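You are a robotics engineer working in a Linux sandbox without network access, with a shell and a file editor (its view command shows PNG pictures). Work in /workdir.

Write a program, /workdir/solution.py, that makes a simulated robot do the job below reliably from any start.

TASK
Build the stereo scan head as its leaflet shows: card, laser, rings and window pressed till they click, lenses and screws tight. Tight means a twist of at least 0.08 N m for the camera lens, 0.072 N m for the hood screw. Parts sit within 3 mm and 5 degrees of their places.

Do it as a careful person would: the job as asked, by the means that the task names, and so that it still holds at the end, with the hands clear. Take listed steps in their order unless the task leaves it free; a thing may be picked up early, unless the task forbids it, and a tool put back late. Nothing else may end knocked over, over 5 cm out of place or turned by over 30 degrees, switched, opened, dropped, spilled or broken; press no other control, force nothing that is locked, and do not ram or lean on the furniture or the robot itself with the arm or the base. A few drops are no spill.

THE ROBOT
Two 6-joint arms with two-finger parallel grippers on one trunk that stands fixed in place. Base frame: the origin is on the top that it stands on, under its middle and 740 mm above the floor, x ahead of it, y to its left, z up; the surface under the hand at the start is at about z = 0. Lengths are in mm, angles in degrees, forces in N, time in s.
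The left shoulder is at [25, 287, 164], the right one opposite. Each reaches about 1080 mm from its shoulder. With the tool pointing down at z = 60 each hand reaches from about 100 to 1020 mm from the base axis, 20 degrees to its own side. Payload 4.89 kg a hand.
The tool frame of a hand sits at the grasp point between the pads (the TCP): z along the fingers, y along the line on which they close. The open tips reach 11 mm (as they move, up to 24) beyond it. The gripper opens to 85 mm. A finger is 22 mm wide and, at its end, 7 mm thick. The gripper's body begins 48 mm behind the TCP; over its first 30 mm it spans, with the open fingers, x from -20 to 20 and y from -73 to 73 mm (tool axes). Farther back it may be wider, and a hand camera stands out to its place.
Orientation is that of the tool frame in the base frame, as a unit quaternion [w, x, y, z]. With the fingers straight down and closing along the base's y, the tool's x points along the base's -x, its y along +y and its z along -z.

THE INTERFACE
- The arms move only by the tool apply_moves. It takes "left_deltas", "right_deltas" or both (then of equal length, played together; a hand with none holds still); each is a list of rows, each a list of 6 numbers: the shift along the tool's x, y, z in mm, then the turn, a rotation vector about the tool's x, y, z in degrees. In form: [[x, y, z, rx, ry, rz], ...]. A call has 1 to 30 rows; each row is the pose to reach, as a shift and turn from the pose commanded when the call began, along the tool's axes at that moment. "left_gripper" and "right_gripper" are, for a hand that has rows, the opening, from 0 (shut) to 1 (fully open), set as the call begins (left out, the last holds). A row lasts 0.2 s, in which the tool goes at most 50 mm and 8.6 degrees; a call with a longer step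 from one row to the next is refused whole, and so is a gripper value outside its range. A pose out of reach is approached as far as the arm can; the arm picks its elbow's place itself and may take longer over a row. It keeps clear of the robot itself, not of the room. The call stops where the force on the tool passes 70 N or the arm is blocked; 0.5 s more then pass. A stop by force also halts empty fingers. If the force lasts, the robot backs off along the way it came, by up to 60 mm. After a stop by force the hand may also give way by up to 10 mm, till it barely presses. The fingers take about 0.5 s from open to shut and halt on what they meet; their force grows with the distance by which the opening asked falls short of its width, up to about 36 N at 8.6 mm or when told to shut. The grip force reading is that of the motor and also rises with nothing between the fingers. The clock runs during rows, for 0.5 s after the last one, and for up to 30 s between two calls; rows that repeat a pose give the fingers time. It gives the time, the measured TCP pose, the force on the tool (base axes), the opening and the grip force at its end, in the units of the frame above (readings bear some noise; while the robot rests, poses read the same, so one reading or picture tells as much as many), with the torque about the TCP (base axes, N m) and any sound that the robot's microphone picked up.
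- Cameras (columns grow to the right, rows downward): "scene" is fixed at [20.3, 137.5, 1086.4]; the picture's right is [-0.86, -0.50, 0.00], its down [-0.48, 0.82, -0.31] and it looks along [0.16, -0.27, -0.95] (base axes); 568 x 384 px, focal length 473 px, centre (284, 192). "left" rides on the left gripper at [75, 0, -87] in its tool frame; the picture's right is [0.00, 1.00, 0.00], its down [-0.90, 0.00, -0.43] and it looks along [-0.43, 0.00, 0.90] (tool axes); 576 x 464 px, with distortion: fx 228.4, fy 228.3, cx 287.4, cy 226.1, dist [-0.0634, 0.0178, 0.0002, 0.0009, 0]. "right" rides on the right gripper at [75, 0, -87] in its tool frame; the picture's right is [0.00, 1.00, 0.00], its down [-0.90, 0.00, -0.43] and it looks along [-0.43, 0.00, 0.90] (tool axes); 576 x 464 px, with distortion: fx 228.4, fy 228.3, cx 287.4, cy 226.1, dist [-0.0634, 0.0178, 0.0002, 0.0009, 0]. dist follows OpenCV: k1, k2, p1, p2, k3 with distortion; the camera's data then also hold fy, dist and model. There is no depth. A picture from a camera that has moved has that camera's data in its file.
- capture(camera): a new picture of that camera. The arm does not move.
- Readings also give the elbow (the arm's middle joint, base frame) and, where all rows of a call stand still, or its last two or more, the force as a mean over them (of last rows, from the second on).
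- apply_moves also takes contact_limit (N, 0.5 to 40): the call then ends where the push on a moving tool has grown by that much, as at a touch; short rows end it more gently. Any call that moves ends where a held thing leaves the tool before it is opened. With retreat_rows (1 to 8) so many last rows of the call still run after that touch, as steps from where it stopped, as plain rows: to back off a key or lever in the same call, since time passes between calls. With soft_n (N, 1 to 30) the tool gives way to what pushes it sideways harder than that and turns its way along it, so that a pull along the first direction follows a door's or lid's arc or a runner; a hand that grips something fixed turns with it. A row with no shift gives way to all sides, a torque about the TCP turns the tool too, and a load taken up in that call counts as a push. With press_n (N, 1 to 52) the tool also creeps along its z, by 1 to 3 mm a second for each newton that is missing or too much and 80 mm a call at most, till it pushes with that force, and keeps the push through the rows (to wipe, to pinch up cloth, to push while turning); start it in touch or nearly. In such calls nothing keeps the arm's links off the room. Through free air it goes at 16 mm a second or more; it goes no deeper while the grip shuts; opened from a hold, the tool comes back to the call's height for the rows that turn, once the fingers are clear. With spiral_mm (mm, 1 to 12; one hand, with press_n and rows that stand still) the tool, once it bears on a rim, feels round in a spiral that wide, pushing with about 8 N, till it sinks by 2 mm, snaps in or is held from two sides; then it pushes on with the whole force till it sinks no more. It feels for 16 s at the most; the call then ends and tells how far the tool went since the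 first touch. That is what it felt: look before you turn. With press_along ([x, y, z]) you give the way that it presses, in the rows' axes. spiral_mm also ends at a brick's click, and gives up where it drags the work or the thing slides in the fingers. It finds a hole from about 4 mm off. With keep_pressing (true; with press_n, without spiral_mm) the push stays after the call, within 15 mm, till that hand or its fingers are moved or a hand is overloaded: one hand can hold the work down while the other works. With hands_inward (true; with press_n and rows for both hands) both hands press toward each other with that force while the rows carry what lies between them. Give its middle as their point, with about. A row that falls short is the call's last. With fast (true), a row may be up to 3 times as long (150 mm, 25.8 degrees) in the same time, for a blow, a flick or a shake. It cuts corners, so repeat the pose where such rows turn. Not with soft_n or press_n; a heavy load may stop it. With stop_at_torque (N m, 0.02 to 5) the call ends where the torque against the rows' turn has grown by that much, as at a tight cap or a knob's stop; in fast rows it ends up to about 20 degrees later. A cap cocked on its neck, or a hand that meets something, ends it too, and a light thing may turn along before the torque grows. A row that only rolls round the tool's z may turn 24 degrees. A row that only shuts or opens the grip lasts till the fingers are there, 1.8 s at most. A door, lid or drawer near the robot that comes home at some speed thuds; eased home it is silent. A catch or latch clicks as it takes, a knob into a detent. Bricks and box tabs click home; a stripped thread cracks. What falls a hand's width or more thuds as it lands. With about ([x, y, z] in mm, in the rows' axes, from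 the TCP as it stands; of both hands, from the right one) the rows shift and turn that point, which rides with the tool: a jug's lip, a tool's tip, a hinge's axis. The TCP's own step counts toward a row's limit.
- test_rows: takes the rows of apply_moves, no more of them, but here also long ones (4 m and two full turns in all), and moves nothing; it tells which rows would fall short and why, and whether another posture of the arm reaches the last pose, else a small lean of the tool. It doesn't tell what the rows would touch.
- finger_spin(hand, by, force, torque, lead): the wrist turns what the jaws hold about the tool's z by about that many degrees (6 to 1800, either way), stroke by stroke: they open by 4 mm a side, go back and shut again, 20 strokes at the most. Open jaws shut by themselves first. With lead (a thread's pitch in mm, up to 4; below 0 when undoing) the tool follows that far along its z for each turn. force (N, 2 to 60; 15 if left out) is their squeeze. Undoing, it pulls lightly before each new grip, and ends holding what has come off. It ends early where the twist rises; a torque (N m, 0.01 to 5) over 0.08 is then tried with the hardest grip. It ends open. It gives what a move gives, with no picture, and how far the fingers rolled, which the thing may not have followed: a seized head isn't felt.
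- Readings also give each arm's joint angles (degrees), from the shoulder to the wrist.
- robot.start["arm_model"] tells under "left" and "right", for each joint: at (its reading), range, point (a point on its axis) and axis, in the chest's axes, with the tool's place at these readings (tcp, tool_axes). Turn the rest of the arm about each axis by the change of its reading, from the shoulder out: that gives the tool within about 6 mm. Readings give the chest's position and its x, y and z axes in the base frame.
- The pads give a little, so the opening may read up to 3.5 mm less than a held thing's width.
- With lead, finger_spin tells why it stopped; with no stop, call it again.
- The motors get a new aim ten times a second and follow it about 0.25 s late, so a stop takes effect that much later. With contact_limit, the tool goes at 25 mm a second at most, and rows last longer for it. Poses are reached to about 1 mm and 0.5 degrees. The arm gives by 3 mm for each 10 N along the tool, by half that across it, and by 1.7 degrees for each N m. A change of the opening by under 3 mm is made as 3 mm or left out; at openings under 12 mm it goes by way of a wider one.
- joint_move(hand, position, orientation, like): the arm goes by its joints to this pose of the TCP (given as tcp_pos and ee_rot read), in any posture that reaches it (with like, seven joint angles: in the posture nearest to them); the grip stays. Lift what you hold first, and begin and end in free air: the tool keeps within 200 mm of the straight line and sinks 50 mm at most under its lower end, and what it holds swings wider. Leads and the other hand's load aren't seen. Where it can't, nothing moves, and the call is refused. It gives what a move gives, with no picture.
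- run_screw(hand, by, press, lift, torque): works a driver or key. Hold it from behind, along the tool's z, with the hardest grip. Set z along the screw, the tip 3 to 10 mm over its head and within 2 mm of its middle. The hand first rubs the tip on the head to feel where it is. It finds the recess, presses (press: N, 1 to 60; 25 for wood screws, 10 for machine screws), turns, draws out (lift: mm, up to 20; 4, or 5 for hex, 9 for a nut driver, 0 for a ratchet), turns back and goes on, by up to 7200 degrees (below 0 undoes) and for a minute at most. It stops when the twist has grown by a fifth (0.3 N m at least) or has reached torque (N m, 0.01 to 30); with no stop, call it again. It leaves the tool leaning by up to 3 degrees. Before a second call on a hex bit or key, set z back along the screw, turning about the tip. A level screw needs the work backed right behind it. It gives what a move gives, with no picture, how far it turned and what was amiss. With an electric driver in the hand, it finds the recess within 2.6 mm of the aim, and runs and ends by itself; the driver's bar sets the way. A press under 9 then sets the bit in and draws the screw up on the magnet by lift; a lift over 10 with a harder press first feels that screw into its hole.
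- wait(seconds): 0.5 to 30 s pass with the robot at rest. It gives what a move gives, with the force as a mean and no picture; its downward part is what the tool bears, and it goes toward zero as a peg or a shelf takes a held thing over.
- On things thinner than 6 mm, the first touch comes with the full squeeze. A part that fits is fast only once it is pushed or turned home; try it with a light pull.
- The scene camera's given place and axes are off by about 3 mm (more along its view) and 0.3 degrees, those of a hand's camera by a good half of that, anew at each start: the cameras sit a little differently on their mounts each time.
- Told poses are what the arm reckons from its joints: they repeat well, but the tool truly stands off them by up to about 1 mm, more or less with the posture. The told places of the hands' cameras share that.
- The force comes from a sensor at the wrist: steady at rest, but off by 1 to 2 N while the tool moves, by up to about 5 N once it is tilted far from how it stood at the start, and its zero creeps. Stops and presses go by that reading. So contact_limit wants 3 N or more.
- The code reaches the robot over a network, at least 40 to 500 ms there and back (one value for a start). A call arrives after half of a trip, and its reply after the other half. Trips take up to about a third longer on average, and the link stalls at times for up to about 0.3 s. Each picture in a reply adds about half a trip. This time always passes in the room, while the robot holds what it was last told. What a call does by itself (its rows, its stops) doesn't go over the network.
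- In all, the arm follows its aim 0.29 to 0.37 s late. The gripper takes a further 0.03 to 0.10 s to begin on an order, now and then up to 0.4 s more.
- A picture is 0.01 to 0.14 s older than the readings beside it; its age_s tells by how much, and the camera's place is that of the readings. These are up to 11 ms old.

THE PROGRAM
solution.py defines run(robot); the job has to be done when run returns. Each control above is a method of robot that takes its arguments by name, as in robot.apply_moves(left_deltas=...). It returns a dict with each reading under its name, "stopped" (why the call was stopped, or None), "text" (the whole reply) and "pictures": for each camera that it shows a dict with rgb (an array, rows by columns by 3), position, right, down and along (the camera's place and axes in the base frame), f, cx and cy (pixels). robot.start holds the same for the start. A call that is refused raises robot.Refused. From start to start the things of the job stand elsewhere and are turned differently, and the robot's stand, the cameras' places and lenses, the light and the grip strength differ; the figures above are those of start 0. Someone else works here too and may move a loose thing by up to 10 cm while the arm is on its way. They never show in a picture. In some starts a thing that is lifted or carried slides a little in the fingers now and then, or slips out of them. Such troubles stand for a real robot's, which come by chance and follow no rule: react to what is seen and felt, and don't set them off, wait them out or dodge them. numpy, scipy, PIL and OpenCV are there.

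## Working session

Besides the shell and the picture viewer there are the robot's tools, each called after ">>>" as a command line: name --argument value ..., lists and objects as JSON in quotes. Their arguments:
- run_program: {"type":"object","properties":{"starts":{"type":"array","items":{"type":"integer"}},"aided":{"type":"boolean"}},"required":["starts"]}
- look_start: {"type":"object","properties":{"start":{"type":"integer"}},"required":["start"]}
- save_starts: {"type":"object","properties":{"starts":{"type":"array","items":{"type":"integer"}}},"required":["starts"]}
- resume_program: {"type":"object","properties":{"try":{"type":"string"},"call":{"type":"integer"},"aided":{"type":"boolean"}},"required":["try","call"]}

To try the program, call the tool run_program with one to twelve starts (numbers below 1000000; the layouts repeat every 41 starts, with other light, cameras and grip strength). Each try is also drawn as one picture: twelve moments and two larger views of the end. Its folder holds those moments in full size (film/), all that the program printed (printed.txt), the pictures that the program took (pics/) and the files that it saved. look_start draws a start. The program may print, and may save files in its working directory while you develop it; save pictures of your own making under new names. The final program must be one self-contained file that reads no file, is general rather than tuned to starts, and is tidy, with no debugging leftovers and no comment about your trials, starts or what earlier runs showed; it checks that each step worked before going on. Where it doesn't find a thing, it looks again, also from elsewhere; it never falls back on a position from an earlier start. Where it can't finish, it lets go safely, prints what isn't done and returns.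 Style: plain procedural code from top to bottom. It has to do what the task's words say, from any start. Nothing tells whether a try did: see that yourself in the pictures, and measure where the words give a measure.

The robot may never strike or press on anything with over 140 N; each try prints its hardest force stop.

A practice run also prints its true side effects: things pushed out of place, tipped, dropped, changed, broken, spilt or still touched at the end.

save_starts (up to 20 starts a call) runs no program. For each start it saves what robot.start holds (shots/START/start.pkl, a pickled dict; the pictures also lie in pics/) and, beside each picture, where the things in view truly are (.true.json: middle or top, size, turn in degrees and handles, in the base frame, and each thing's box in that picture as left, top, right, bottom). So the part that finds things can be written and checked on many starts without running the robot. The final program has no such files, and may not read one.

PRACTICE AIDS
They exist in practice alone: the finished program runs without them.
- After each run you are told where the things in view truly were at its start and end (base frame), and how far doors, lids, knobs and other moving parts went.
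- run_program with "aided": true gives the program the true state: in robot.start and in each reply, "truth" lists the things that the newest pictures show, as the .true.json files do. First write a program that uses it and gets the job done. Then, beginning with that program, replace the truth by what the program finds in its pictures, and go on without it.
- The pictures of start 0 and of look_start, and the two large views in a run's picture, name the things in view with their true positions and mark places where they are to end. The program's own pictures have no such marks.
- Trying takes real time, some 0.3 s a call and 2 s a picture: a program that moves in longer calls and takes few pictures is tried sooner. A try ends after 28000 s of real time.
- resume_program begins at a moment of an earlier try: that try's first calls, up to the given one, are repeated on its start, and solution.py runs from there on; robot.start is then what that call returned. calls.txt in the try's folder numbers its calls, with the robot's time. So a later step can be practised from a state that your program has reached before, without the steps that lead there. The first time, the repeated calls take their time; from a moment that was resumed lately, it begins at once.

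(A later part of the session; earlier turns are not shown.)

```bash
cd /workdir && cat src/g_survey.py src/h_grips.py
```

```text
# ---------------------------------------------------------------- taking stock

BENCH, MIDDLE = (-40, 660, -560, 360), np.array([320.0, -80.0, 0.0])
# Where each hand's camera looks the bench over: x, y, z and its lean towards the far side.
OUTLOOKS = {"left": [(290, 150, 390, 35), (380, 200, 300, 0), (380, 0, 300, 0), (240, 0, 300, 0),
                     (110, 0, 300, 0), (100, 200, 300, 0), (240, 200, 300, 0)],
            "right": [(290, -300, 390, 35), (380, -380, 300, 0), (380, -190, 300, 0), (240, -190, 300, 0),
                      (100, -190, 300, 0), (240, -380, 300, 0)]}


def survey(robot):
    """Pairs of pictures from all over the bench."""
    pairs = []
    for hand in HANDS:
        set_grip(robot, hand, 9)
        for x, y, z, lean in OUTLOOKS[hand]:
            first = fingers_down((x, y, z), 0) @ turn(y=-lean) @ shift(-75, 0, 87)
            second = first @ shift(y=45 if hand == "right" else -45)
            if room(hand, [first, second], 9) > 10:
                travel(robot, hand, first)
                pairs.append([snap(robot, hand)])
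                glide(robot, hand, second, 200)
                pairs[-1].append(snap(robot, hand))
        park(robot, hand)
    return pairs


def viewpoints(hand, point, height, count):
    """Free poses that show the point to the hand's camera, from headings as far apart as may be."""
    poses = [fingers_down((point[0], point[1], height), yaw) @ shift(x=-30) for yaw in range(-180, 180, 20)]
    poses = [pose for pose in poses if room(hand, [pose], opening(hand), held[hand]) > 15]
    poses.sort(key=lambda pose: solve_arm(hand, pose)[5])
    if len(poses) > count:
        poses = [poses[int((i + 0.5) * len(poses) / count)] for i in range(count)]
    return poses[::-1] if joints(hand)[5] > 0 else poses


def calibrate(robot, hand, targets, shots):
    """Find how the camera sits on its mount, by looking at one thing from all sides."""
    for target in targets:
        poses = viewpoints(hand, target["pose"][:3, 3], 95, 4)
        if len(poses) < 4 or np.ptp([solve_arm(hand, pose)[5] for pose in poses]) < 120:
            continue
        views = best_shots([shot for shot in shots if shot["hand"] == hand], target["pose"][:3, 3], 3)
        for pose in poses:
            travel(robot, hand, pose)
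            views.append(snap(robot, hand))
        _, share, _ = fit(MODELS[target["kind"]], target["pose"], views, (4, 4, 0, 0, 0, 2),
                          reaches=(10, 7, 4, 3, 2, 2), calibrate=True)
        note("calibrated", hand, target["kind"], round(share, 2), untwist(mount[hand]))
        if share > 0.45:
            return
        mount[hand] = np.eye(4)


def rests_of(kind):
    """The ways in which a thing may be lying: only one that has been dropped is not as usual."""
    return MODELS[kind]["rests"][:None if kind in bench["dropped"] else 1]


def recognise(kind, shots, zone, rests):
    """Add the things of this kind that the pictures show and that are not yet accounted for."""
    model, others = MODELS[kind], standing()
    found = sightings(kind, shots, zone, rests, others)
    if kind == "card":
        found = [sighting for sighting in found if sighting["pose"][2, 2] < 0.9] + cards_in_holder(shots)
    for sighting in found:
        spots = carry(sighting["pose"], balls_of(model)[:, :3])
        if sighting["pose"][2, 2] != model["rests"][0][2, 2]:
            sighting["score"] *= 0.93
        if clutter_distance(spots * (1, 1, 0) + 78 * UP).min() < 12:
            sighting["score"] *= 0.6
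        if any(name == kind and np.linalg.norm(spots.mean(0) - spot) < 15 for name, spot in bench["mirages"]):
            sighting["score"] = 0.0
    for sighting in sorted(found, key=lambda sighting: -sighting["score"]):
        wanted = model["count"] > sum(thing["kind"] == kind for thing in things)
        beside = [other for other in standing() if (kind, other["kind"]) != ("card", "holder")]
        if wanted and sighting["score"] > model.get("sure", 0.6) and not covered(core_of(sighting), beside):
            note("found", kind, sighting["score"], sighting["pose"][:3, 3], sighting["pose"][:3, 2])
            things.append(sighting)


def core_of(thing):
    """Points along the middle of a thing."""
    model = MODELS[thing["kind"]]
    return carry(thing["pose"], (balls_of(model)[:, :3] + middle_of(model)) / 2)


def cards_in_holder(shots):
    """The ways in which the card may stand in the holder's slot, with their scores."""
    found = []
    for holder in [thing for thing in things if thing["kind"] == "holder"]:
        views = best_shots(shots, holder["pose"][:3, 3], *MODELS["card"]["views"])
        for first, second in itertools.product((0, 180), repeat=2) if views else ():
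            pose = holder["pose"] @ turn(z=first) @ shift(0, -24.6, 4) @ turn(z=second)
            sighting = judge(MODELS["card"], pose, views, screens_of([holder]))
            found.append(dict(sighting, kind="card", state="loose", pose=pose, holder=holder))
    return found


def take_stock(robot):
    """Look the whole bench over: find the head, the loose things and whatever else stands about."""
    first_time = bench["clutter"] is None
    pairs = survey(robot)
    shots = [shot for pair in pairs for shot in pair if shot["tool"][2, 2] < -0.95]
    things[:] = [thing for thing in things if thing["state"] != "loose"]
    bench.update(points=np.vstack([depth_points(*pair) for pair in pairs]), fixtures=[])
    if first_time:
        map_clutter()
        targets = []
        for kind in ("chassis", "ring"):
            found = sightings(kind, shots[::2], BENCH, MODELS[kind]["rests"][:1])
            targets += sorted(found, key=lambda sighting: -sighting["share"])[:MODELS[kind]["count"]]
        for hand in HANDS:
            calibrate(robot, hand, [target for target in targets if target["share"] > 0.4], shots)
        bench["points"] = np.vstack([depth_points(*pair) for pair in pairs])
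    elif fitted():
        find_head(best_shots(shots, head_pose()[:3, 3], 6))
    map_clutter()
    for kind in ("chassis", "hood", "holder", "driver", "card", "module", "laser", "window", "ring", "lens", "sink",
                 "screw"):
        if MODELS[kind]["count"] > sum(thing["kind"] == kind for thing in things):
            recognise(kind, shots, BENCH, rests_of(kind))
    map_clutter()


def look_round(robot, point):
    """Pictures of the bench round a point, by the hand that gets the better views of it."""
    options = []
    for hand, pull in itertools.product(HANDS, (0.0, 0.25, 0.5)):
        poses = viewpoints(hand, point + pull * (MIDDLE - point), 170, 3)
        merit = len(poses) - 4 * pull - 0.8 * (held[hand] is not None) - np.linalg.norm(tool(hand)[:3, 3] - point) / 2000
        options.append((merit, hand, poses))
    _, hand, poses = max(options, key=lambda option: option[0])
    if held[hand] is None:
        set_grip(robot, hand, 9)
    shots = []
    for pose in poses:
        travel(robot, hand, pose)
        shots.append(snap(robot, hand))
    return shots


def seek(robot, thing):
    """A thing is not where it was: look for it round its last place."""
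    kind, point = thing["kind"], carry(thing["pose"], middle_of(MODELS[thing["kind"]]))
    shots = look_round(robot, point * (1, 1, 0))
    forget(thing)
    if fitted() and np.linalg.norm(head_pose()[:3, 3] - point) < 200:
        track_head(shots)
    zone = (point[0] - 240, point[0] + 240, point[1] - 240, point[1] + 240)
    if kind == "card":
        things[:] = [other for other in things if other["kind"] != "holder"]
        recognise("holder", shots, zone, MODELS["holder"]["rests"])
    recognise(kind, shots, zone, rests_of(kind))
    map_clutter()


# ---------------------------------------------------------------- keeping track of the head

def fitted():
    return sorted([thing for thing in things if thing["state"] == "fitted"], key=lambda thing: thing["rank"])


def head_pose():
    return fitted()[0]["pose"]


def add_to_head(thing, seat):
    """Count the thing as part of the head, and rebuild the model of what the head looks like."""
    thing.update(pose=head_pose() @ seat if fitted() else thing["pose"], rank=thing.get("rank", len(fitted())))
    thing.update(state="fitted", seat=seat)
    parts, kinds = fitted(), [part["kind"] for part in fitted()]
    model = {"solids": [], "marks": [], "body": None if "hood" in kinds else "grey"}
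    for part in parts[kinds.index("hood") if "hood" in kinds else 0:]:
        for key in ("solids", "marks"):
            model[key] += [dict(solid, middle=solid["middle"] + part["seat"][:3, 3],
                                edged=solid["edged"] and part["kind"] in ("chassis", "hood", "ring"))
                           for solid in MODELS[part["kind"]].get(key, ())]
    if "hood" in kinds:
        model["solids"][0] = block(234, 58, 0, LEDGE + HOOD_TOP, "light", corner=2)
    MODELS["head"] = model


def track_head(shots, guesses=()):
    """Follow the head by its edges, from its last pose or the guesses. Tells whether it was there."""
    results = []
    for guess in [head_pose(), *guesses]:
        pose, share, count = fit(MODELS["head"], guess, shots, (3, 3, 0, 0, 0, 2), reaches=(7, 4, 2.5, 2),
                                 screens=shots[0]["load"] if len(shots) == 1 else ())
        results.append((share * (count > 60) + 0.06 * (not results), pose))
        if results[-1][0] > 0.9:
            break
    share, pose = max(results, key=lambda result: result[0])
    note("head", share, len(results), count, untwist(inverse(head_pose()) @ pose))
    if share > 0.6:
        for part in fitted():
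            part["pose"] = pose @ part["seat"]
    return share > 0.6


def find_head(shots):
    """Search the pictures for the head, within a hand's length of its last pose and turned any way."""
    model, (x, y), yaw = MODELS["head"], head_pose()[:2, 3], heading(head_pose()[:3, 0])
    offsets, best = np.arange(-110, 111, 10), []
    for swing in range(0, 360, 8):
        places = np.array(list(itertools.product(x + offsets, y + offsets, [yaw + swing])))
        scores = likeness(model, at_rest(places, shift()), shots[:3], 0.3)
        best.append((scores.max(), *places[scores.argmax()]))
    guesses = [climb(model, shift(), np.array(place[1:]), shots[:3], (3.0, 1.0), True)[0] for place in sorted(best)[-4:]]
    return track_head(shots, [guess @ turn(z=flip) for guess in guesses[::-1] for flip in (0, 180)])


def see_head(robot, shot):
    """Update the head's pose from this picture; if it is not there, look for it."""
    nearby = [head_pose() @ shift(x, y) for x, y in ((5, 0), (-5, 0), (0, 6), (0, -6), (11, 0), (-11, 0))]
    if not track_head([shot], nearby):
        if not find_head(look_round(robot, head_pose()[:3, 3])):
            raise Trouble("the head is not where it was")
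        map_clutter()


# ---------------------------------------------------------------- choosing grips

# How a part is held for fitting: the height of the finger tips on it, its width between them, how far that
# lies off its middle, and the step between the headings of the hand that suit it.
GRIPS = {"chassis": (7, 50, 0, 180), "card": (17, 5.6, -2, 180), "sink": (16, 25, 0, 90), "laser": (29, 20, 0, 15),
         "module": (14, 28.6, 0, 90), "hood": (18, 58, 0, 180), "screw": (21, 9, 0, 15), "lens": (27, 27, 0, 15),
         "ring": (1.5, 52, 0, 15), "window": (3, 26, 0, 15)}
# How a lying part is held across its axis: where along it, its width there, and the tips' height over the bench.
SIDE_GRIPS = {"laser": (9, 20, 4), "lens": (10, 24.8, 5), "screw": (5, 5, 0), "sink": (8, 25, 4),
              "module": (8, 28.6, 4), "window": (3, 26, 4)}
STROKES = {"screw": 70, "lens": 100}    # how far the hand rolls in one stroke of screwing a part in
STAND_OFF = 50.0


def height_of(kind):
    return max(solid["middle"][2] + solid["half"][2] for solid in MODELS[kind]["solids"])


def top_grip(kind, yaw, along=0.0):
    """The tool's pose, in the part's frame, that holds it for fitting."""
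    tip, width, offset, _ = GRIPS[kind]
    return shift(along, offset, tip + tip_reach(width)) @ turn(z=yaw) @ turn(y=180)


def pinch(point, yaw, width, lean, bite):
    """A leaning tool pose whose lowest finger corners are bite below the point that they pinch."""
    slope, side = np.tan(np.radians(abs(lean))) + 1e-6, np.sign(lean)
    offset = (min(bite / slope, 22 * np.hypot(1, slope) - bite * slope) - bite * slope) / 2
    corner = fingers_down(point - bite * UP, yaw) @ shift(x=-side * offset) @ turn(y=lean)
    return corner @ shift(side * 11, 0, -tip_reach(width))


def bench_grips(thing):
    """The ways to take hold of a thing as it lies: the tool's pose, the width, and how awkward that is."""
    kind, pose = thing["kind"], thing["pose"]
    tip, width, offset, step = GRIPS[kind]
    length, leans, grips = height_of(kind), (-20, 20, -40, 40), []
    if abs(pose[2, 2]) > 0.9:
        upright = pose[2, 2] > 0
        bite = min(8.0, (length - tip) / 2) if upright else 4.0
        for along, yaw in itertools.product((0, -35, 35) if kind in ("hood", "chassis") else (0,), range(0, 360, step)):
            point = carry(pose, (along, offset, tip + bite if upright else min(length / 2, 10)))
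            if upright:
                grips.append((pose @ top_grip(kind, yaw, along), width, abs(along) / 10))
            for lean in leans if upright else (0, *leans):
                if yaw % 45 == 0:
                    across = width if upright else SIDE_GRIPS.get(kind, (0, width))[1]
                    grips.append((pinch(point, heading(pose[:3, 0]) + yaw, across, lean, bite), across, 6 + abs(lean) / 8))
    elif kind in SIDE_GRIPS:
        along, width, tip = SIDE_GRIPS[kind]
        point, middle, yaw = carry(pose, (0, 0, along)), carry(pose, (0, 0, length / 2)), heading(pose[:3, 2])
        for flip, lean in itertools.product((0, 180), (0, *leans)):
            low = min(tip, 2) if lean else tip
            grips.append((pinch(point, yaw + flip, width, lean, point[2] - low), width, flip / 60 + abs(lean) / 4))
            grips.append((pinch(middle, yaw + flip + 90, length, lean, middle[2] - min(tip, 2)), length, 16 + abs(lean) / 8))
    return grips


def comfort(hand, pose):
    """From 0 at a joint's limit to 1 where all joints are well inside their ranges."""
    posture = solve_arm(hand, pose)
    return ramp(np.minimum(posture - JOINT_LOW, JOINT_HIGH - posture).min(), 0, 20)


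def fitting_poses(hand, kind, seat, grasp):
    """Merits and tool poses, the best first, in which the hand can set a part, held like this, into its seat."""
    options, half = [], STROKES.get(kind, 0) / 2
    if grasp[2, 2] > -0.9:
        return options
    for yaw in range(0, 360, MODELS[kind].get("period", 360) or 15):
        pose = head_pose() @ seat @ turn(z=yaw) @ inverse(grasp)
        poses = [shift(z=rise) @ pose for rise in (1.5, 25, STAND_OFF + 30)]
        poses += [poses[0] @ turn(z=share * half) for share in (-1, -0.5, 0.5, 1) if half]
        free = room(hand, poses, GRIPS[kind][1] + (11 if half else 6))
        if free > 0.3:
            options.append((min(free, 8) + 3 * comfort(hand, pose), pose))
    return sorted(options, key=lambda option: -option[0])


def can_fit(hand, kind, seat):
    return any(fitting_poses(hand, kind, seat, inverse(top_grip(kind, yaw))) for yaw in (0, 90, 180, 270)
               if yaw % GRIPS[kind][3] == 0 and yaw < max(MODELS[kind].get("period", 360), 1))


def grasp_of(thing, pose):
    """The thing's pose in the frame of a tool that takes it at pose; a round thing counts as squarely held."""
    grasp = inverse(pose) @ thing["pose"]
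    if MODELS[thing["kind"]].get("period") == 0 and grasp[2, 2] < -0.9:
        grasp = grasp @ turn(z=heading(grasp[1, :3]) - 90)
    return grasp


def ways_to_take(thing, seat=None):
    """The free grips on a thing, the best first. Those that lead to its seat sooner count for more."""
    kind, ways, fits = thing["kind"], [], {}
    able = {hand: seat is not None and can_fit(hand, kind, seat) for hand in HANDS}
    for hand, (pose, width, awkward) in itertools.product(HANDS, bench_grips(thing)):
        if solve_arm(hand, pose) is None or awkward > 5 and any(way["direct"] for way in ways):
            continue
        grasp = grasp_of(thing, pose)
        path = [pose @ shift(z=-back) for back in (0, 12, 25, STAND_OFF)]
        for margin in (16, 8):
            free = room(hand, path, width + margin, skip=[thing])
            if free > 1.5:
                break
        if free <= 1.5:
            continue
        merit = min(free, 8) + margin / 2 - awkward + 3 * comfort(hand, pose) - np.abs(solve_arm(hand, pose) - joints(hand)).max() / 90
        key = (hand, *np.round(grasp[:3].ravel(), 1) + 0.0)
        if able[hand] and grasp[2, 2] < -0.99 and key not in fits:
            fits[key] = fitting_poses(hand, kind, seat, grasp)
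        if fits.get(key):
            merit += 30 + fits[key][0][0]
        elif able[OTHER[hand]] and thing["pose"][2, 2] < 0.9:
            merit += 15
        ways.append({"merit": merit, "hand": hand, "pose": pose, "width": width, "opening": width + margin,
                     "direct": bool(fits.get(key))})
    return sorted(ways, key=lambda way: -way["merit"])


def free_spots(near):
    """Points on the middle of the bench, those with most room round them and nearest to a point first."""
    spots = np.mgrid[160:501:20, -400:141:20, 0:1].reshape(3, -1).T.astype(float)
    free = clutter_distance(spots + 8 * UP)
    for pose, solids in screens_of(standing()):
        for solid in solids:
            free = np.minimum(free, distance_to(solid, carry(inverse(pose), spots + 8 * UP)))
    merit = np.minimum(free, 60) - np.linalg.norm(spots[:, :2] - near[:2], axis=1) / 12
    return spots[np.argsort(-merit)]


def meeting(giver, seat):
    """Poses in which the giver shows its load and the other hand takes it for fitting, or None."""
    thing, taker = held[giver], OTHER[giver]
    kind, side, best = thing["kind"], 1 if taker == "left" else -1, (-np.inf, None)
    width, mine = GRIPS[kind][1] + 14, gripper_balls(thing["width"] + 12)
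    grips = []
    for yaw in range(0, 360, 90):
        grip = top_grip(kind, yaw + heading(thing["grasp"][1, :3]) * (GRIPS[kind][3] < 90))
        theirs = gripper_balls(width)
        apart = gaps(carry(thing["grasp"] @ grip, theirs[:, :3]), theirs[:, 3], mine[:, :3], mine[:, 3])
        if apart > 1.5 and abs((thing["grasp"] @ grip)[1, 1]) < 0.5 and fitting_poses(taker, kind, seat, inverse(grip)):
            grips.append(grip)
    for spot, height in itertools.product(free_spots(MIDDLE + (0, 80, 0))[:40:8], (100, 140, 190)):
        for swing, rise, spin, grip in itertools.product((0, -30, 30, -60, 60), (45, 20, 0), range(0, 360, 45), grips):
            part = shift(*spot + height * UP) @ turn(z=side * 90 + swing) @ turn(y=90 - rise) @ turn(z=spin)
            shown, taking = part @ inverse(thing["grasp"]), part @ grip
            postures = [solve_arm(giver, shown), solve_arm(taker, taking), solve_arm(taker, taking @ shift(z=-STAND_OFF))]
            if any(posture is None for posture in postures):
                continue
            merit = 10 * min(comfort(giver, shown), comfort(taker, taking)) - 6 * max(shown[2, 2], taking[2, 2])
            merit -= (np.abs(postures[0] - joints(giver)).max() + abs(postures[1][5])) / 90
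            if merit > best[0] and room(giver, [shown], thing["width"] + 12, thing) > 18:
                arms = [arm_balls(hand, posture, 40) for hand, posture in zip((giver, taker), postures)]
                apart = min(gaps(one[0][:, :one[2]], one[1][:one[2]], two[0][0], two[1])[0] for one, two in (arms, arms[::-1]))
                if apart > 30 and room(taker, [taking, taking @ shift(z=-STAND_OFF)], width) > 18:
                    best = (merit, (shown, grip))
        if best[1]:
            break
    return best[1]
```

```bash
cd /workdir && cat src/i_handling.py; cat dev/dbg.py; ls dev
```

```text
# ---------------------------------------------------------------- taking things and putting them down

def look_closely(thing, shot):
    """Correct a loose thing's pose from a close picture. Tells whether it is there."""
    kind, pose = thing["kind"], thing["pose"]
    model, others = MODELS[kind], standing(thing)
    middle, guesses = carry(pose, middle_of(model)), [pose]
    if "holder" in thing:
        there = look_closely(thing["holder"], shot)
        found = cards_in_holder([shot]) if there else [{"score": 0}]
    else:
        if kind in ("chassis", "hood", "holder"):
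            guesses = [pose @ shift(x=along) @ turn(z=flip) for along in (0, -5, 5) for flip in (0, 180)]
        elif abs(pose[2, 2]) < 0.9:
            guesses.append(shift(*middle) @ turn(z=180) @ shift(*-middle) @ pose)
        found = [judge(model, guess, [shot], screens_of(others)) for guess in guesses]
        if kind not in ("chassis", "hood", "holder"):
            zone = (middle[0] - 45, middle[0] + 45, middle[1] - 45, middle[1] + 45)
            rest = min(model["rests"], key=lambda rest: np.linalg.norm(rest[2, :3] - pose[2, :3]))
            found += sightings(kind, [shot], zone, [rest], others)
    best = max(found, key=lambda sighting: sighting["score"] + 0.02 * (sighting is found[0]))
    note("close", kind, np.array([sighting["score"] for sighting in found]), best.get("alike"), untwist(inverse(pose) @ best.get("pose", pose)))
    if best["score"] < model.get("sure", 0.6) - 0.1:
        return False
    thing["pose"] = best["pose"]
    if kind == "sink" and pose[2, 2] > 0.9:
        along_x, along_y = ribbing(thing["pose"], shot)
        note("ribs", along_x, along_y)
        thing["pose"] = thing["pose"] @ turn(z=90 * (along_x > along_y))
    return True


def check_grasp(hand, shots):
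    """Correct how a thing sits in the fingers, in case it has slid."""
    thing, pivot = held[hand], tool(hand) @ shift(z=15)
    model, results = MODELS[thing["kind"]], []
    screens = [(tool(side), gripper_solids(opening(side))) for side in HANDS]
    for x, z, tilt in [(0, 0, 0), (0, 4, 0), (0, 9, 0), (4, 0, 0), (-4, 0, 0), (0, 0, 10), (0, 0, -10)]:
        guess = pivot @ shift(x, 0, z) @ turn(y=tilt) @ inverse(pivot) @ pose_of(thing)
        pose, share, count = fit(model, guess, shots, (1.5, 0.2, 1.5, 0.3, 3, 0.5), pivot, (4, 3, 2, 2), screens)
        results.append((share * (count > 14) + 0.08 * (not results), pose))
    share, pose = max(results, key=lambda result: result[0])
    change = untwist(inverse(pivot) @ pose @ inverse(pose_of(thing)) @ pivot)
    note("grasp", thing["kind"], np.array([result[0] for result in results]), count, change)
    if thing.pop("passed", False):
        pose, share, count = fit(model, pose_of(thing), shots, (1.5, 0, 0, 0, 0, 0), pivot, (4, 3, 2, 2), screens)
        note("passed", share, untwist(inverse(pivot) @ pose @ inverse(pose_of(thing)) @ pivot))
        thing["grasp"] = inverse(tool(hand)) @ pose if share > 0.4 else thing["grasp"]
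    elif share > 0.5 and (np.abs(change) > (1.6, 9, 2.5, 9, 3.5, 9)).any():
        note("SLID")
        return
        thing["grasp"] = inverse(tool(hand)) @ pivot @ twist(change * (1, 0, 1, 0, 1, 0)) @ inverse(pivot) @ pose_of(thing)


def shut_on(robot, hand, width):
    """Close the fingers. Tells whether they met something of that width."""
    set_grip(robot, hand, 0)
    if opening(hand) > width + 2:
        play(robot, hand, [aim[hand]] * 2)
    return max(width - 3.5, 2) < opening(hand) < width + 2


def release(robot, hand, margin):
    """Open the fingers by a margin. Returns the thing they held, with its last pose."""
    thing = held[hand]
    thing.update(pose=pose_of(thing), state="loose")
    held[hand] = None
    set_grip(robot, hand, opening(hand) + margin)
    return thing


def approach(robot, thing, seat):
    """Bring a hand over a thing and look at it. Returns the way to take it, or None if it isn't there."""
    for attempt in range(4):
        ways = ways_to_take(thing, seat)
        if not ways:
            raise Trouble(f"there is no room to take the {thing['kind']}")
        way = ways[0]
        if attempt:
            near = [other for other in ways if other["hand"] == hand and other["merit"] > way["merit"] - 6
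                    and np.abs(untwist(inverse(hover) @ other["pose"]) - (0, 0, STAND_OFF, 0, 0, 0)).max() < 9]
            if near:
                return near[0]
        hand, hover = way["hand"], way["pose"] @ shift(z=-STAND_OFF)
        note("way", thing["kind"], hand, way["merit"], way["direct"], way["opening"], angle_between(hover[:3, 2], -UP))
        set_grip(robot, hand, way["opening"])
        travel(robot, hand, hover)
        if not look_closely(thing, snap(robot, hand)):
            return None
    raise Trouble(f"the {thing['kind']} does not keep still")


def fetch(robot, thing, seat=None):
    """Pick a loose thing up, or else find out where it has gone."""
    way = None if thing.get("astray") else approach(robot, thing, seat)
    if way is None:
        seek(robot, thing)
        return
    hand, pose, kind = way["hand"], way["pose"], thing["kind"]
    if abs(opening(hand) - way["opening"]) > 3:
        set_grip(robot, hand, way["opening"])
    glide(robot, hand, pose @ shift(z=-STAND_OFF + 8))
    glide(robot, hand, pose @ shift(z=-5), 40, contact_limit=5)
    if np.linalg.norm(tool(hand)[:3, 3] - pose[:3, 3]) < 7:
        glide(robot, hand, pose @ shift(z=4 if way["width"] < 5.5 else 0.3), 7, contact_limit=3)
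    short = (inverse(tool(hand)) @ pose)[2, 3]
    note("short", short)
    if short > 2.5 or not shut_on(robot, hand, way["width"]):
        set_grip(robot, hand, way["opening"])
        glide(robot, hand, pose @ shift(z=-STAND_OFF), 60)
        raise Trouble(f"the {hand} hand missed the {kind}")
    thing.update(grasp=grasp_of(thing, pose @ shift(*(inverse(pose) @ tool(hand))[:3, 3] * (1, 0, 1))),
                 state="held", width=opening(hand), ground=thing["pose"])
    thing["ground"] = pose @ grasp_of(thing, pose)
    held[hand] = thing
    glide(robot, hand, pose @ shift(z=-STAND_OFF), 60)
    check_grasp(hand, [snap(robot, hand)])


def lay_down(robot, hand, pose):
    """Set the thing in this hand down on the bench, at pose."""
    thing = held[hand]
    goal = pose @ inverse(thing["grasp"])
    travel(robot, hand, shift(z=STAND_OFF + 5) @ goal)
    glide(robot, hand, shift(z=14) @ goal, 60, contact_limit=5)
    glide(robot, hand, shift(z=-2) @ goal, 12, contact_limit=3)
    release(robot, hand, 14)
    thing["pose"] = pose
    glide(robot, hand, aim[hand] @ shift(z=-STAND_OFF), 60)


def places_for(hand, swings):
    """Free poses on the bench for the thing in this hand, lying as it last did; the nearest first."""
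    thing = held[hand]
    middle = carry(thing["ground"], middle_of(MODELS[thing["kind"]])) * (1, 1, 0)
    for spot, swing in itertools.product(free_spots(middle)[:160], swings):
        pose = shift(*spot) @ turn(z=swing) @ shift(*-middle) @ thing["ground"]
        goal = pose @ inverse(thing["grasp"])
        if room(hand, [goal, goal @ shift(z=-STAND_OFF), shift(z=STAND_OFF) @ goal], thing["width"] + 14) > 4:
            balls = balls_of(MODELS[thing["kind"]])
            points = carry(pose, balls[:, :3])
            free = [distance_to(solid, carry(inverse(place), points)) for place, solids in screens_of(standing()) for solid in solids]
            if (np.min([clutter_distance(points), *free], 0) - balls[:, 3]).min() > 10:
                yield pose


def put_aside(robot, hand, seat=None):
    """Put the thing in this hand down; with a seat, where it can be taken for that."""
    thing = held[hand]
    for count, pose in enumerate(places_for(hand, (0, -45, 45, -90, 90, 180))):
        trial = dict(thing, pose=pose, state="loose")
        if seat is None or count > 40 or any(way["merit"] > 22 for way in ways_to_take(trial, seat)[:1]):
            lay_down(robot, hand, pose)
            return
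    raise Trouble(f"there is no free place for the {thing['kind']}")


def hand_over(robot, giver, shown, grip):
    """Pass the thing to the other hand, which takes it by its top."""
    thing, taker = held[giver], OTHER[giver]
    width = GRIPS[thing["kind"]][1]
    set_grip(robot, taker, width + 14)
    travel(robot, giver, shown)
    check_grasp(giver, [snap(robot, giver)])
    travel(robot, taker, pose_of(thing) @ grip @ shift(z=-STAND_OFF), alone=False)
    check_grasp(giver, [snap(robot, giver), snap(robot, taker)])
    pose = pose_of(thing) @ grip
    glide(robot, taker, pose @ shift(z=-22), 80)
    glide(robot, taker, pose, 25, contact_limit=5)
    note("handover", untwist(inverse(pose) @ tool(taker)))
    taken = np.linalg.norm(tool(taker)[:3, 3] - pose[:3, 3]) < 2.5 and shut_on(robot, taker, width)
    if taken:
        release(robot, giver, 12)
        held[taker] = thing
        thing.update(state="held", passed=True, width=opening(taker), grasp=inverse(grip), ground=shift(*pose[:2, 3]))
        thing["grasp"] = grasp_of(dict(thing, pose=pose @ inverse(grip)), pose)
    else:
        set_grip(robot, taker, width + 14)
    glide(robot, taker, pose @ shift(z=-STAND_OFF), 80)
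    if not taken:
        raise Trouble(f"the {taker} hand missed the {thing['kind']}")
"""development wrapper: logging robot, truth helpers"""
exec(open('/workdir/dev/lib.py').read())
NAMES={'scan head chassis':'chassis','copper heat sink':'sink','camera module':'module','scan head hood':'hood','circuit card':'card','laser module':'laser','camera lens':'lens','lamp ring':'ring','laser window':'window','cross screwdriver':'driver','hood screw':'screw','card and screw holder':'holder'}
STD=('clock','left_tcp','right_tcp','left_ee','right_ee','left_ft','right_ft','left_wrist','right_wrist','left_width','right_width','left_finger','right_finger','left_joint','right_joint','left_elbow','right_elbow','chest','left joints allow','right joints allow')
LOG=open('log.txt','a',buffering=1)
def log(*a): print(*a,file=LOG)
SHOTS=[]; TRUTH={}
class Spy:
    def __init__(s,r): s.r=r; s.start=r.start; s.Refused=r.Refused; s.n=0
    def __getattr__(s,name):
        f=getattr(s.r,name)
        def call(**k):
            s.n+=1; r=f(**k)
            if 'truth' in r: TRUTH['last']=r['truth']
            if name in('capture','test_rows'): return r
            hs=[h for h in HANDS if h+'_deltas' in k or k.get('hand')==h] or HANDS
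            extra=' | '.join(l for l in r['text'].split('\n') if not l.startswith(STD) and not l.startswith('truth'))
            opts={a:(len(b) if a.endswith('deltas') else b) for a,b in k.items()}
            log(f"#{s.n} {r['clock']} {name} {opts}",*[f"{h[0]}:{r[h+'_tcp_pos']} F{r[h+'_ft_force']} w{r[h+'_width']}" for h in hs],extra,'STOP:'+str(r['stopped']) if r['stopped'] else '')
            return r
        return call
_snap=snap
def snap(robot,hand):
    s=_snap(robot,hand); s['n']=robot.n; s['tools']={h:tool(h) for h in HANDS}; s['openings']={h:opening(h) for h in HANDS}
    s['by']=sys._getframe(1).f_code.co_name; s['truth']=TRUTH.get('last'); s['mount']={h:mount[h].copy() for h in HANDS}
    os.makedirs('sh',exist_ok=True); pickle.dump(dict(s,rgb=s['rgb'].astype(np.float16)),open(f"sh/{robot.n:04d}.pkl",'wb'))
    log(f"#{robot.n} snap {hand} by {s['by']}")
    return s
def fmt(T): return f"{T[:3,3]} z{T[:3,2].round(3).tolist()} yaw {heading(T[:3,0]):.1f}"
def truth_of(start):
    seen={}
    for c in ['scene','left','right']:
        for t in json.load(open(f'/workdir/shots/{start}/pics/000_{c}.true.json'))['things']: seen[(t['name'],tuple(t['centre']))]=t
    return list(seen.values())
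def wedge(x,y,yaw):
    T=shift(x,y,0)@turn(z=yaw+90)
    return (T@shift(-96.5,0,0)@turn(y=27),[block(20,420,0,297,x=10)])
def save_state(robot,tag):
    pickle.dump(dict(n=robot.n,things=things,held={h:next((i for i,t in enumerate(things) if t is held[h]),None) for h in HANDS},mount=mount,aim=aim,bench=bench),open(f'state_{tag}.pkl','wb')); log('STATE',tag,'call',robot.n)
def load_state(robot,path):
    d=pickle.load(open(path,'rb')); things[:]=d['things']; mount.update(d['mount']); aim.update(d['aim']); bench.update(d['bench']); robot.n=d['n']
    for h in HANDS: held[h]=None if d['held'][h] is None else things[d['held'][h]]
    if fitted(): add_to_head(fitted()[-1],fitted()[-1]['seat'])
def note(*a): log('  >',*[np.round(x,2) if isinstance(x,(float,np.floating,np.ndarray)) else x for x in a])
def truth_list():
    t=TRUTH.get('last') or []
    return t['things'] if isinstance(t,dict) else t
def audit():
    """compare beliefs with the newest truth"""
    out=[]
    for t in things:
        c=carry(pose_of(t),(0,0,max(s['middle'][2]+s['half'][2] for s in MODELS[t['kind']]['solids'])/2))
        m=[u for u in truth_list() if NAMES.get(u['name'])==t['kind']]
        if m:
            u=min(m,key=lambda u:np.linalg.norm(c-u['centre'])); d=np.array(u['centre'])-c
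            if t['state']=='held': log('  TRUE held',t['kind'],'off in tool axes',np.round(tool(next(h for h in HANDS if held[h] is t))[:3,:3].T@d,1),'tilt',u['tilt'],'believed',round(angle_between(pose_of(t)[:3,2],UP),1))
_snap2=snap
def snap(robot,hand):
    s=_snap(robot,hand); s['n']=robot.n; s['tools']={h:tool(h) for h in HANDS}; s['openings']={h:opening(h) for h in HANDS}
    s['by']=sys._getframe(1).f_code.co_name; s['truth']=TRUTH.get('last'); s['mount']={h:mount[h].copy() for h in HANDS}
    s['things']=[dict(t,pose=pose_of(t)) for t in things]
    os.makedirs('sh',exist_ok=True); pickle.dump(dict(s,rgb=s['rgb'].astype(np.float16)),open(f"sh/{robot.n:04d}.pkl",'wb'))
    log(f"#{robot.n} snap {hand} by {s['by']}")
    if held[hand] and 'last' in TRUTH: audit()
    return s
base0.py
dbg.py
e1.py
e2.py
e3.py
ed.py
hv.py
lg
lib.py
m1.py
m2.py
m3.py
m4.py
m8.pkl
m8b.pkl
p1.py
p2.py
p3.py
sim.py
sm
survey0.py
t.py
vw.py
x1.py
x2.py
```

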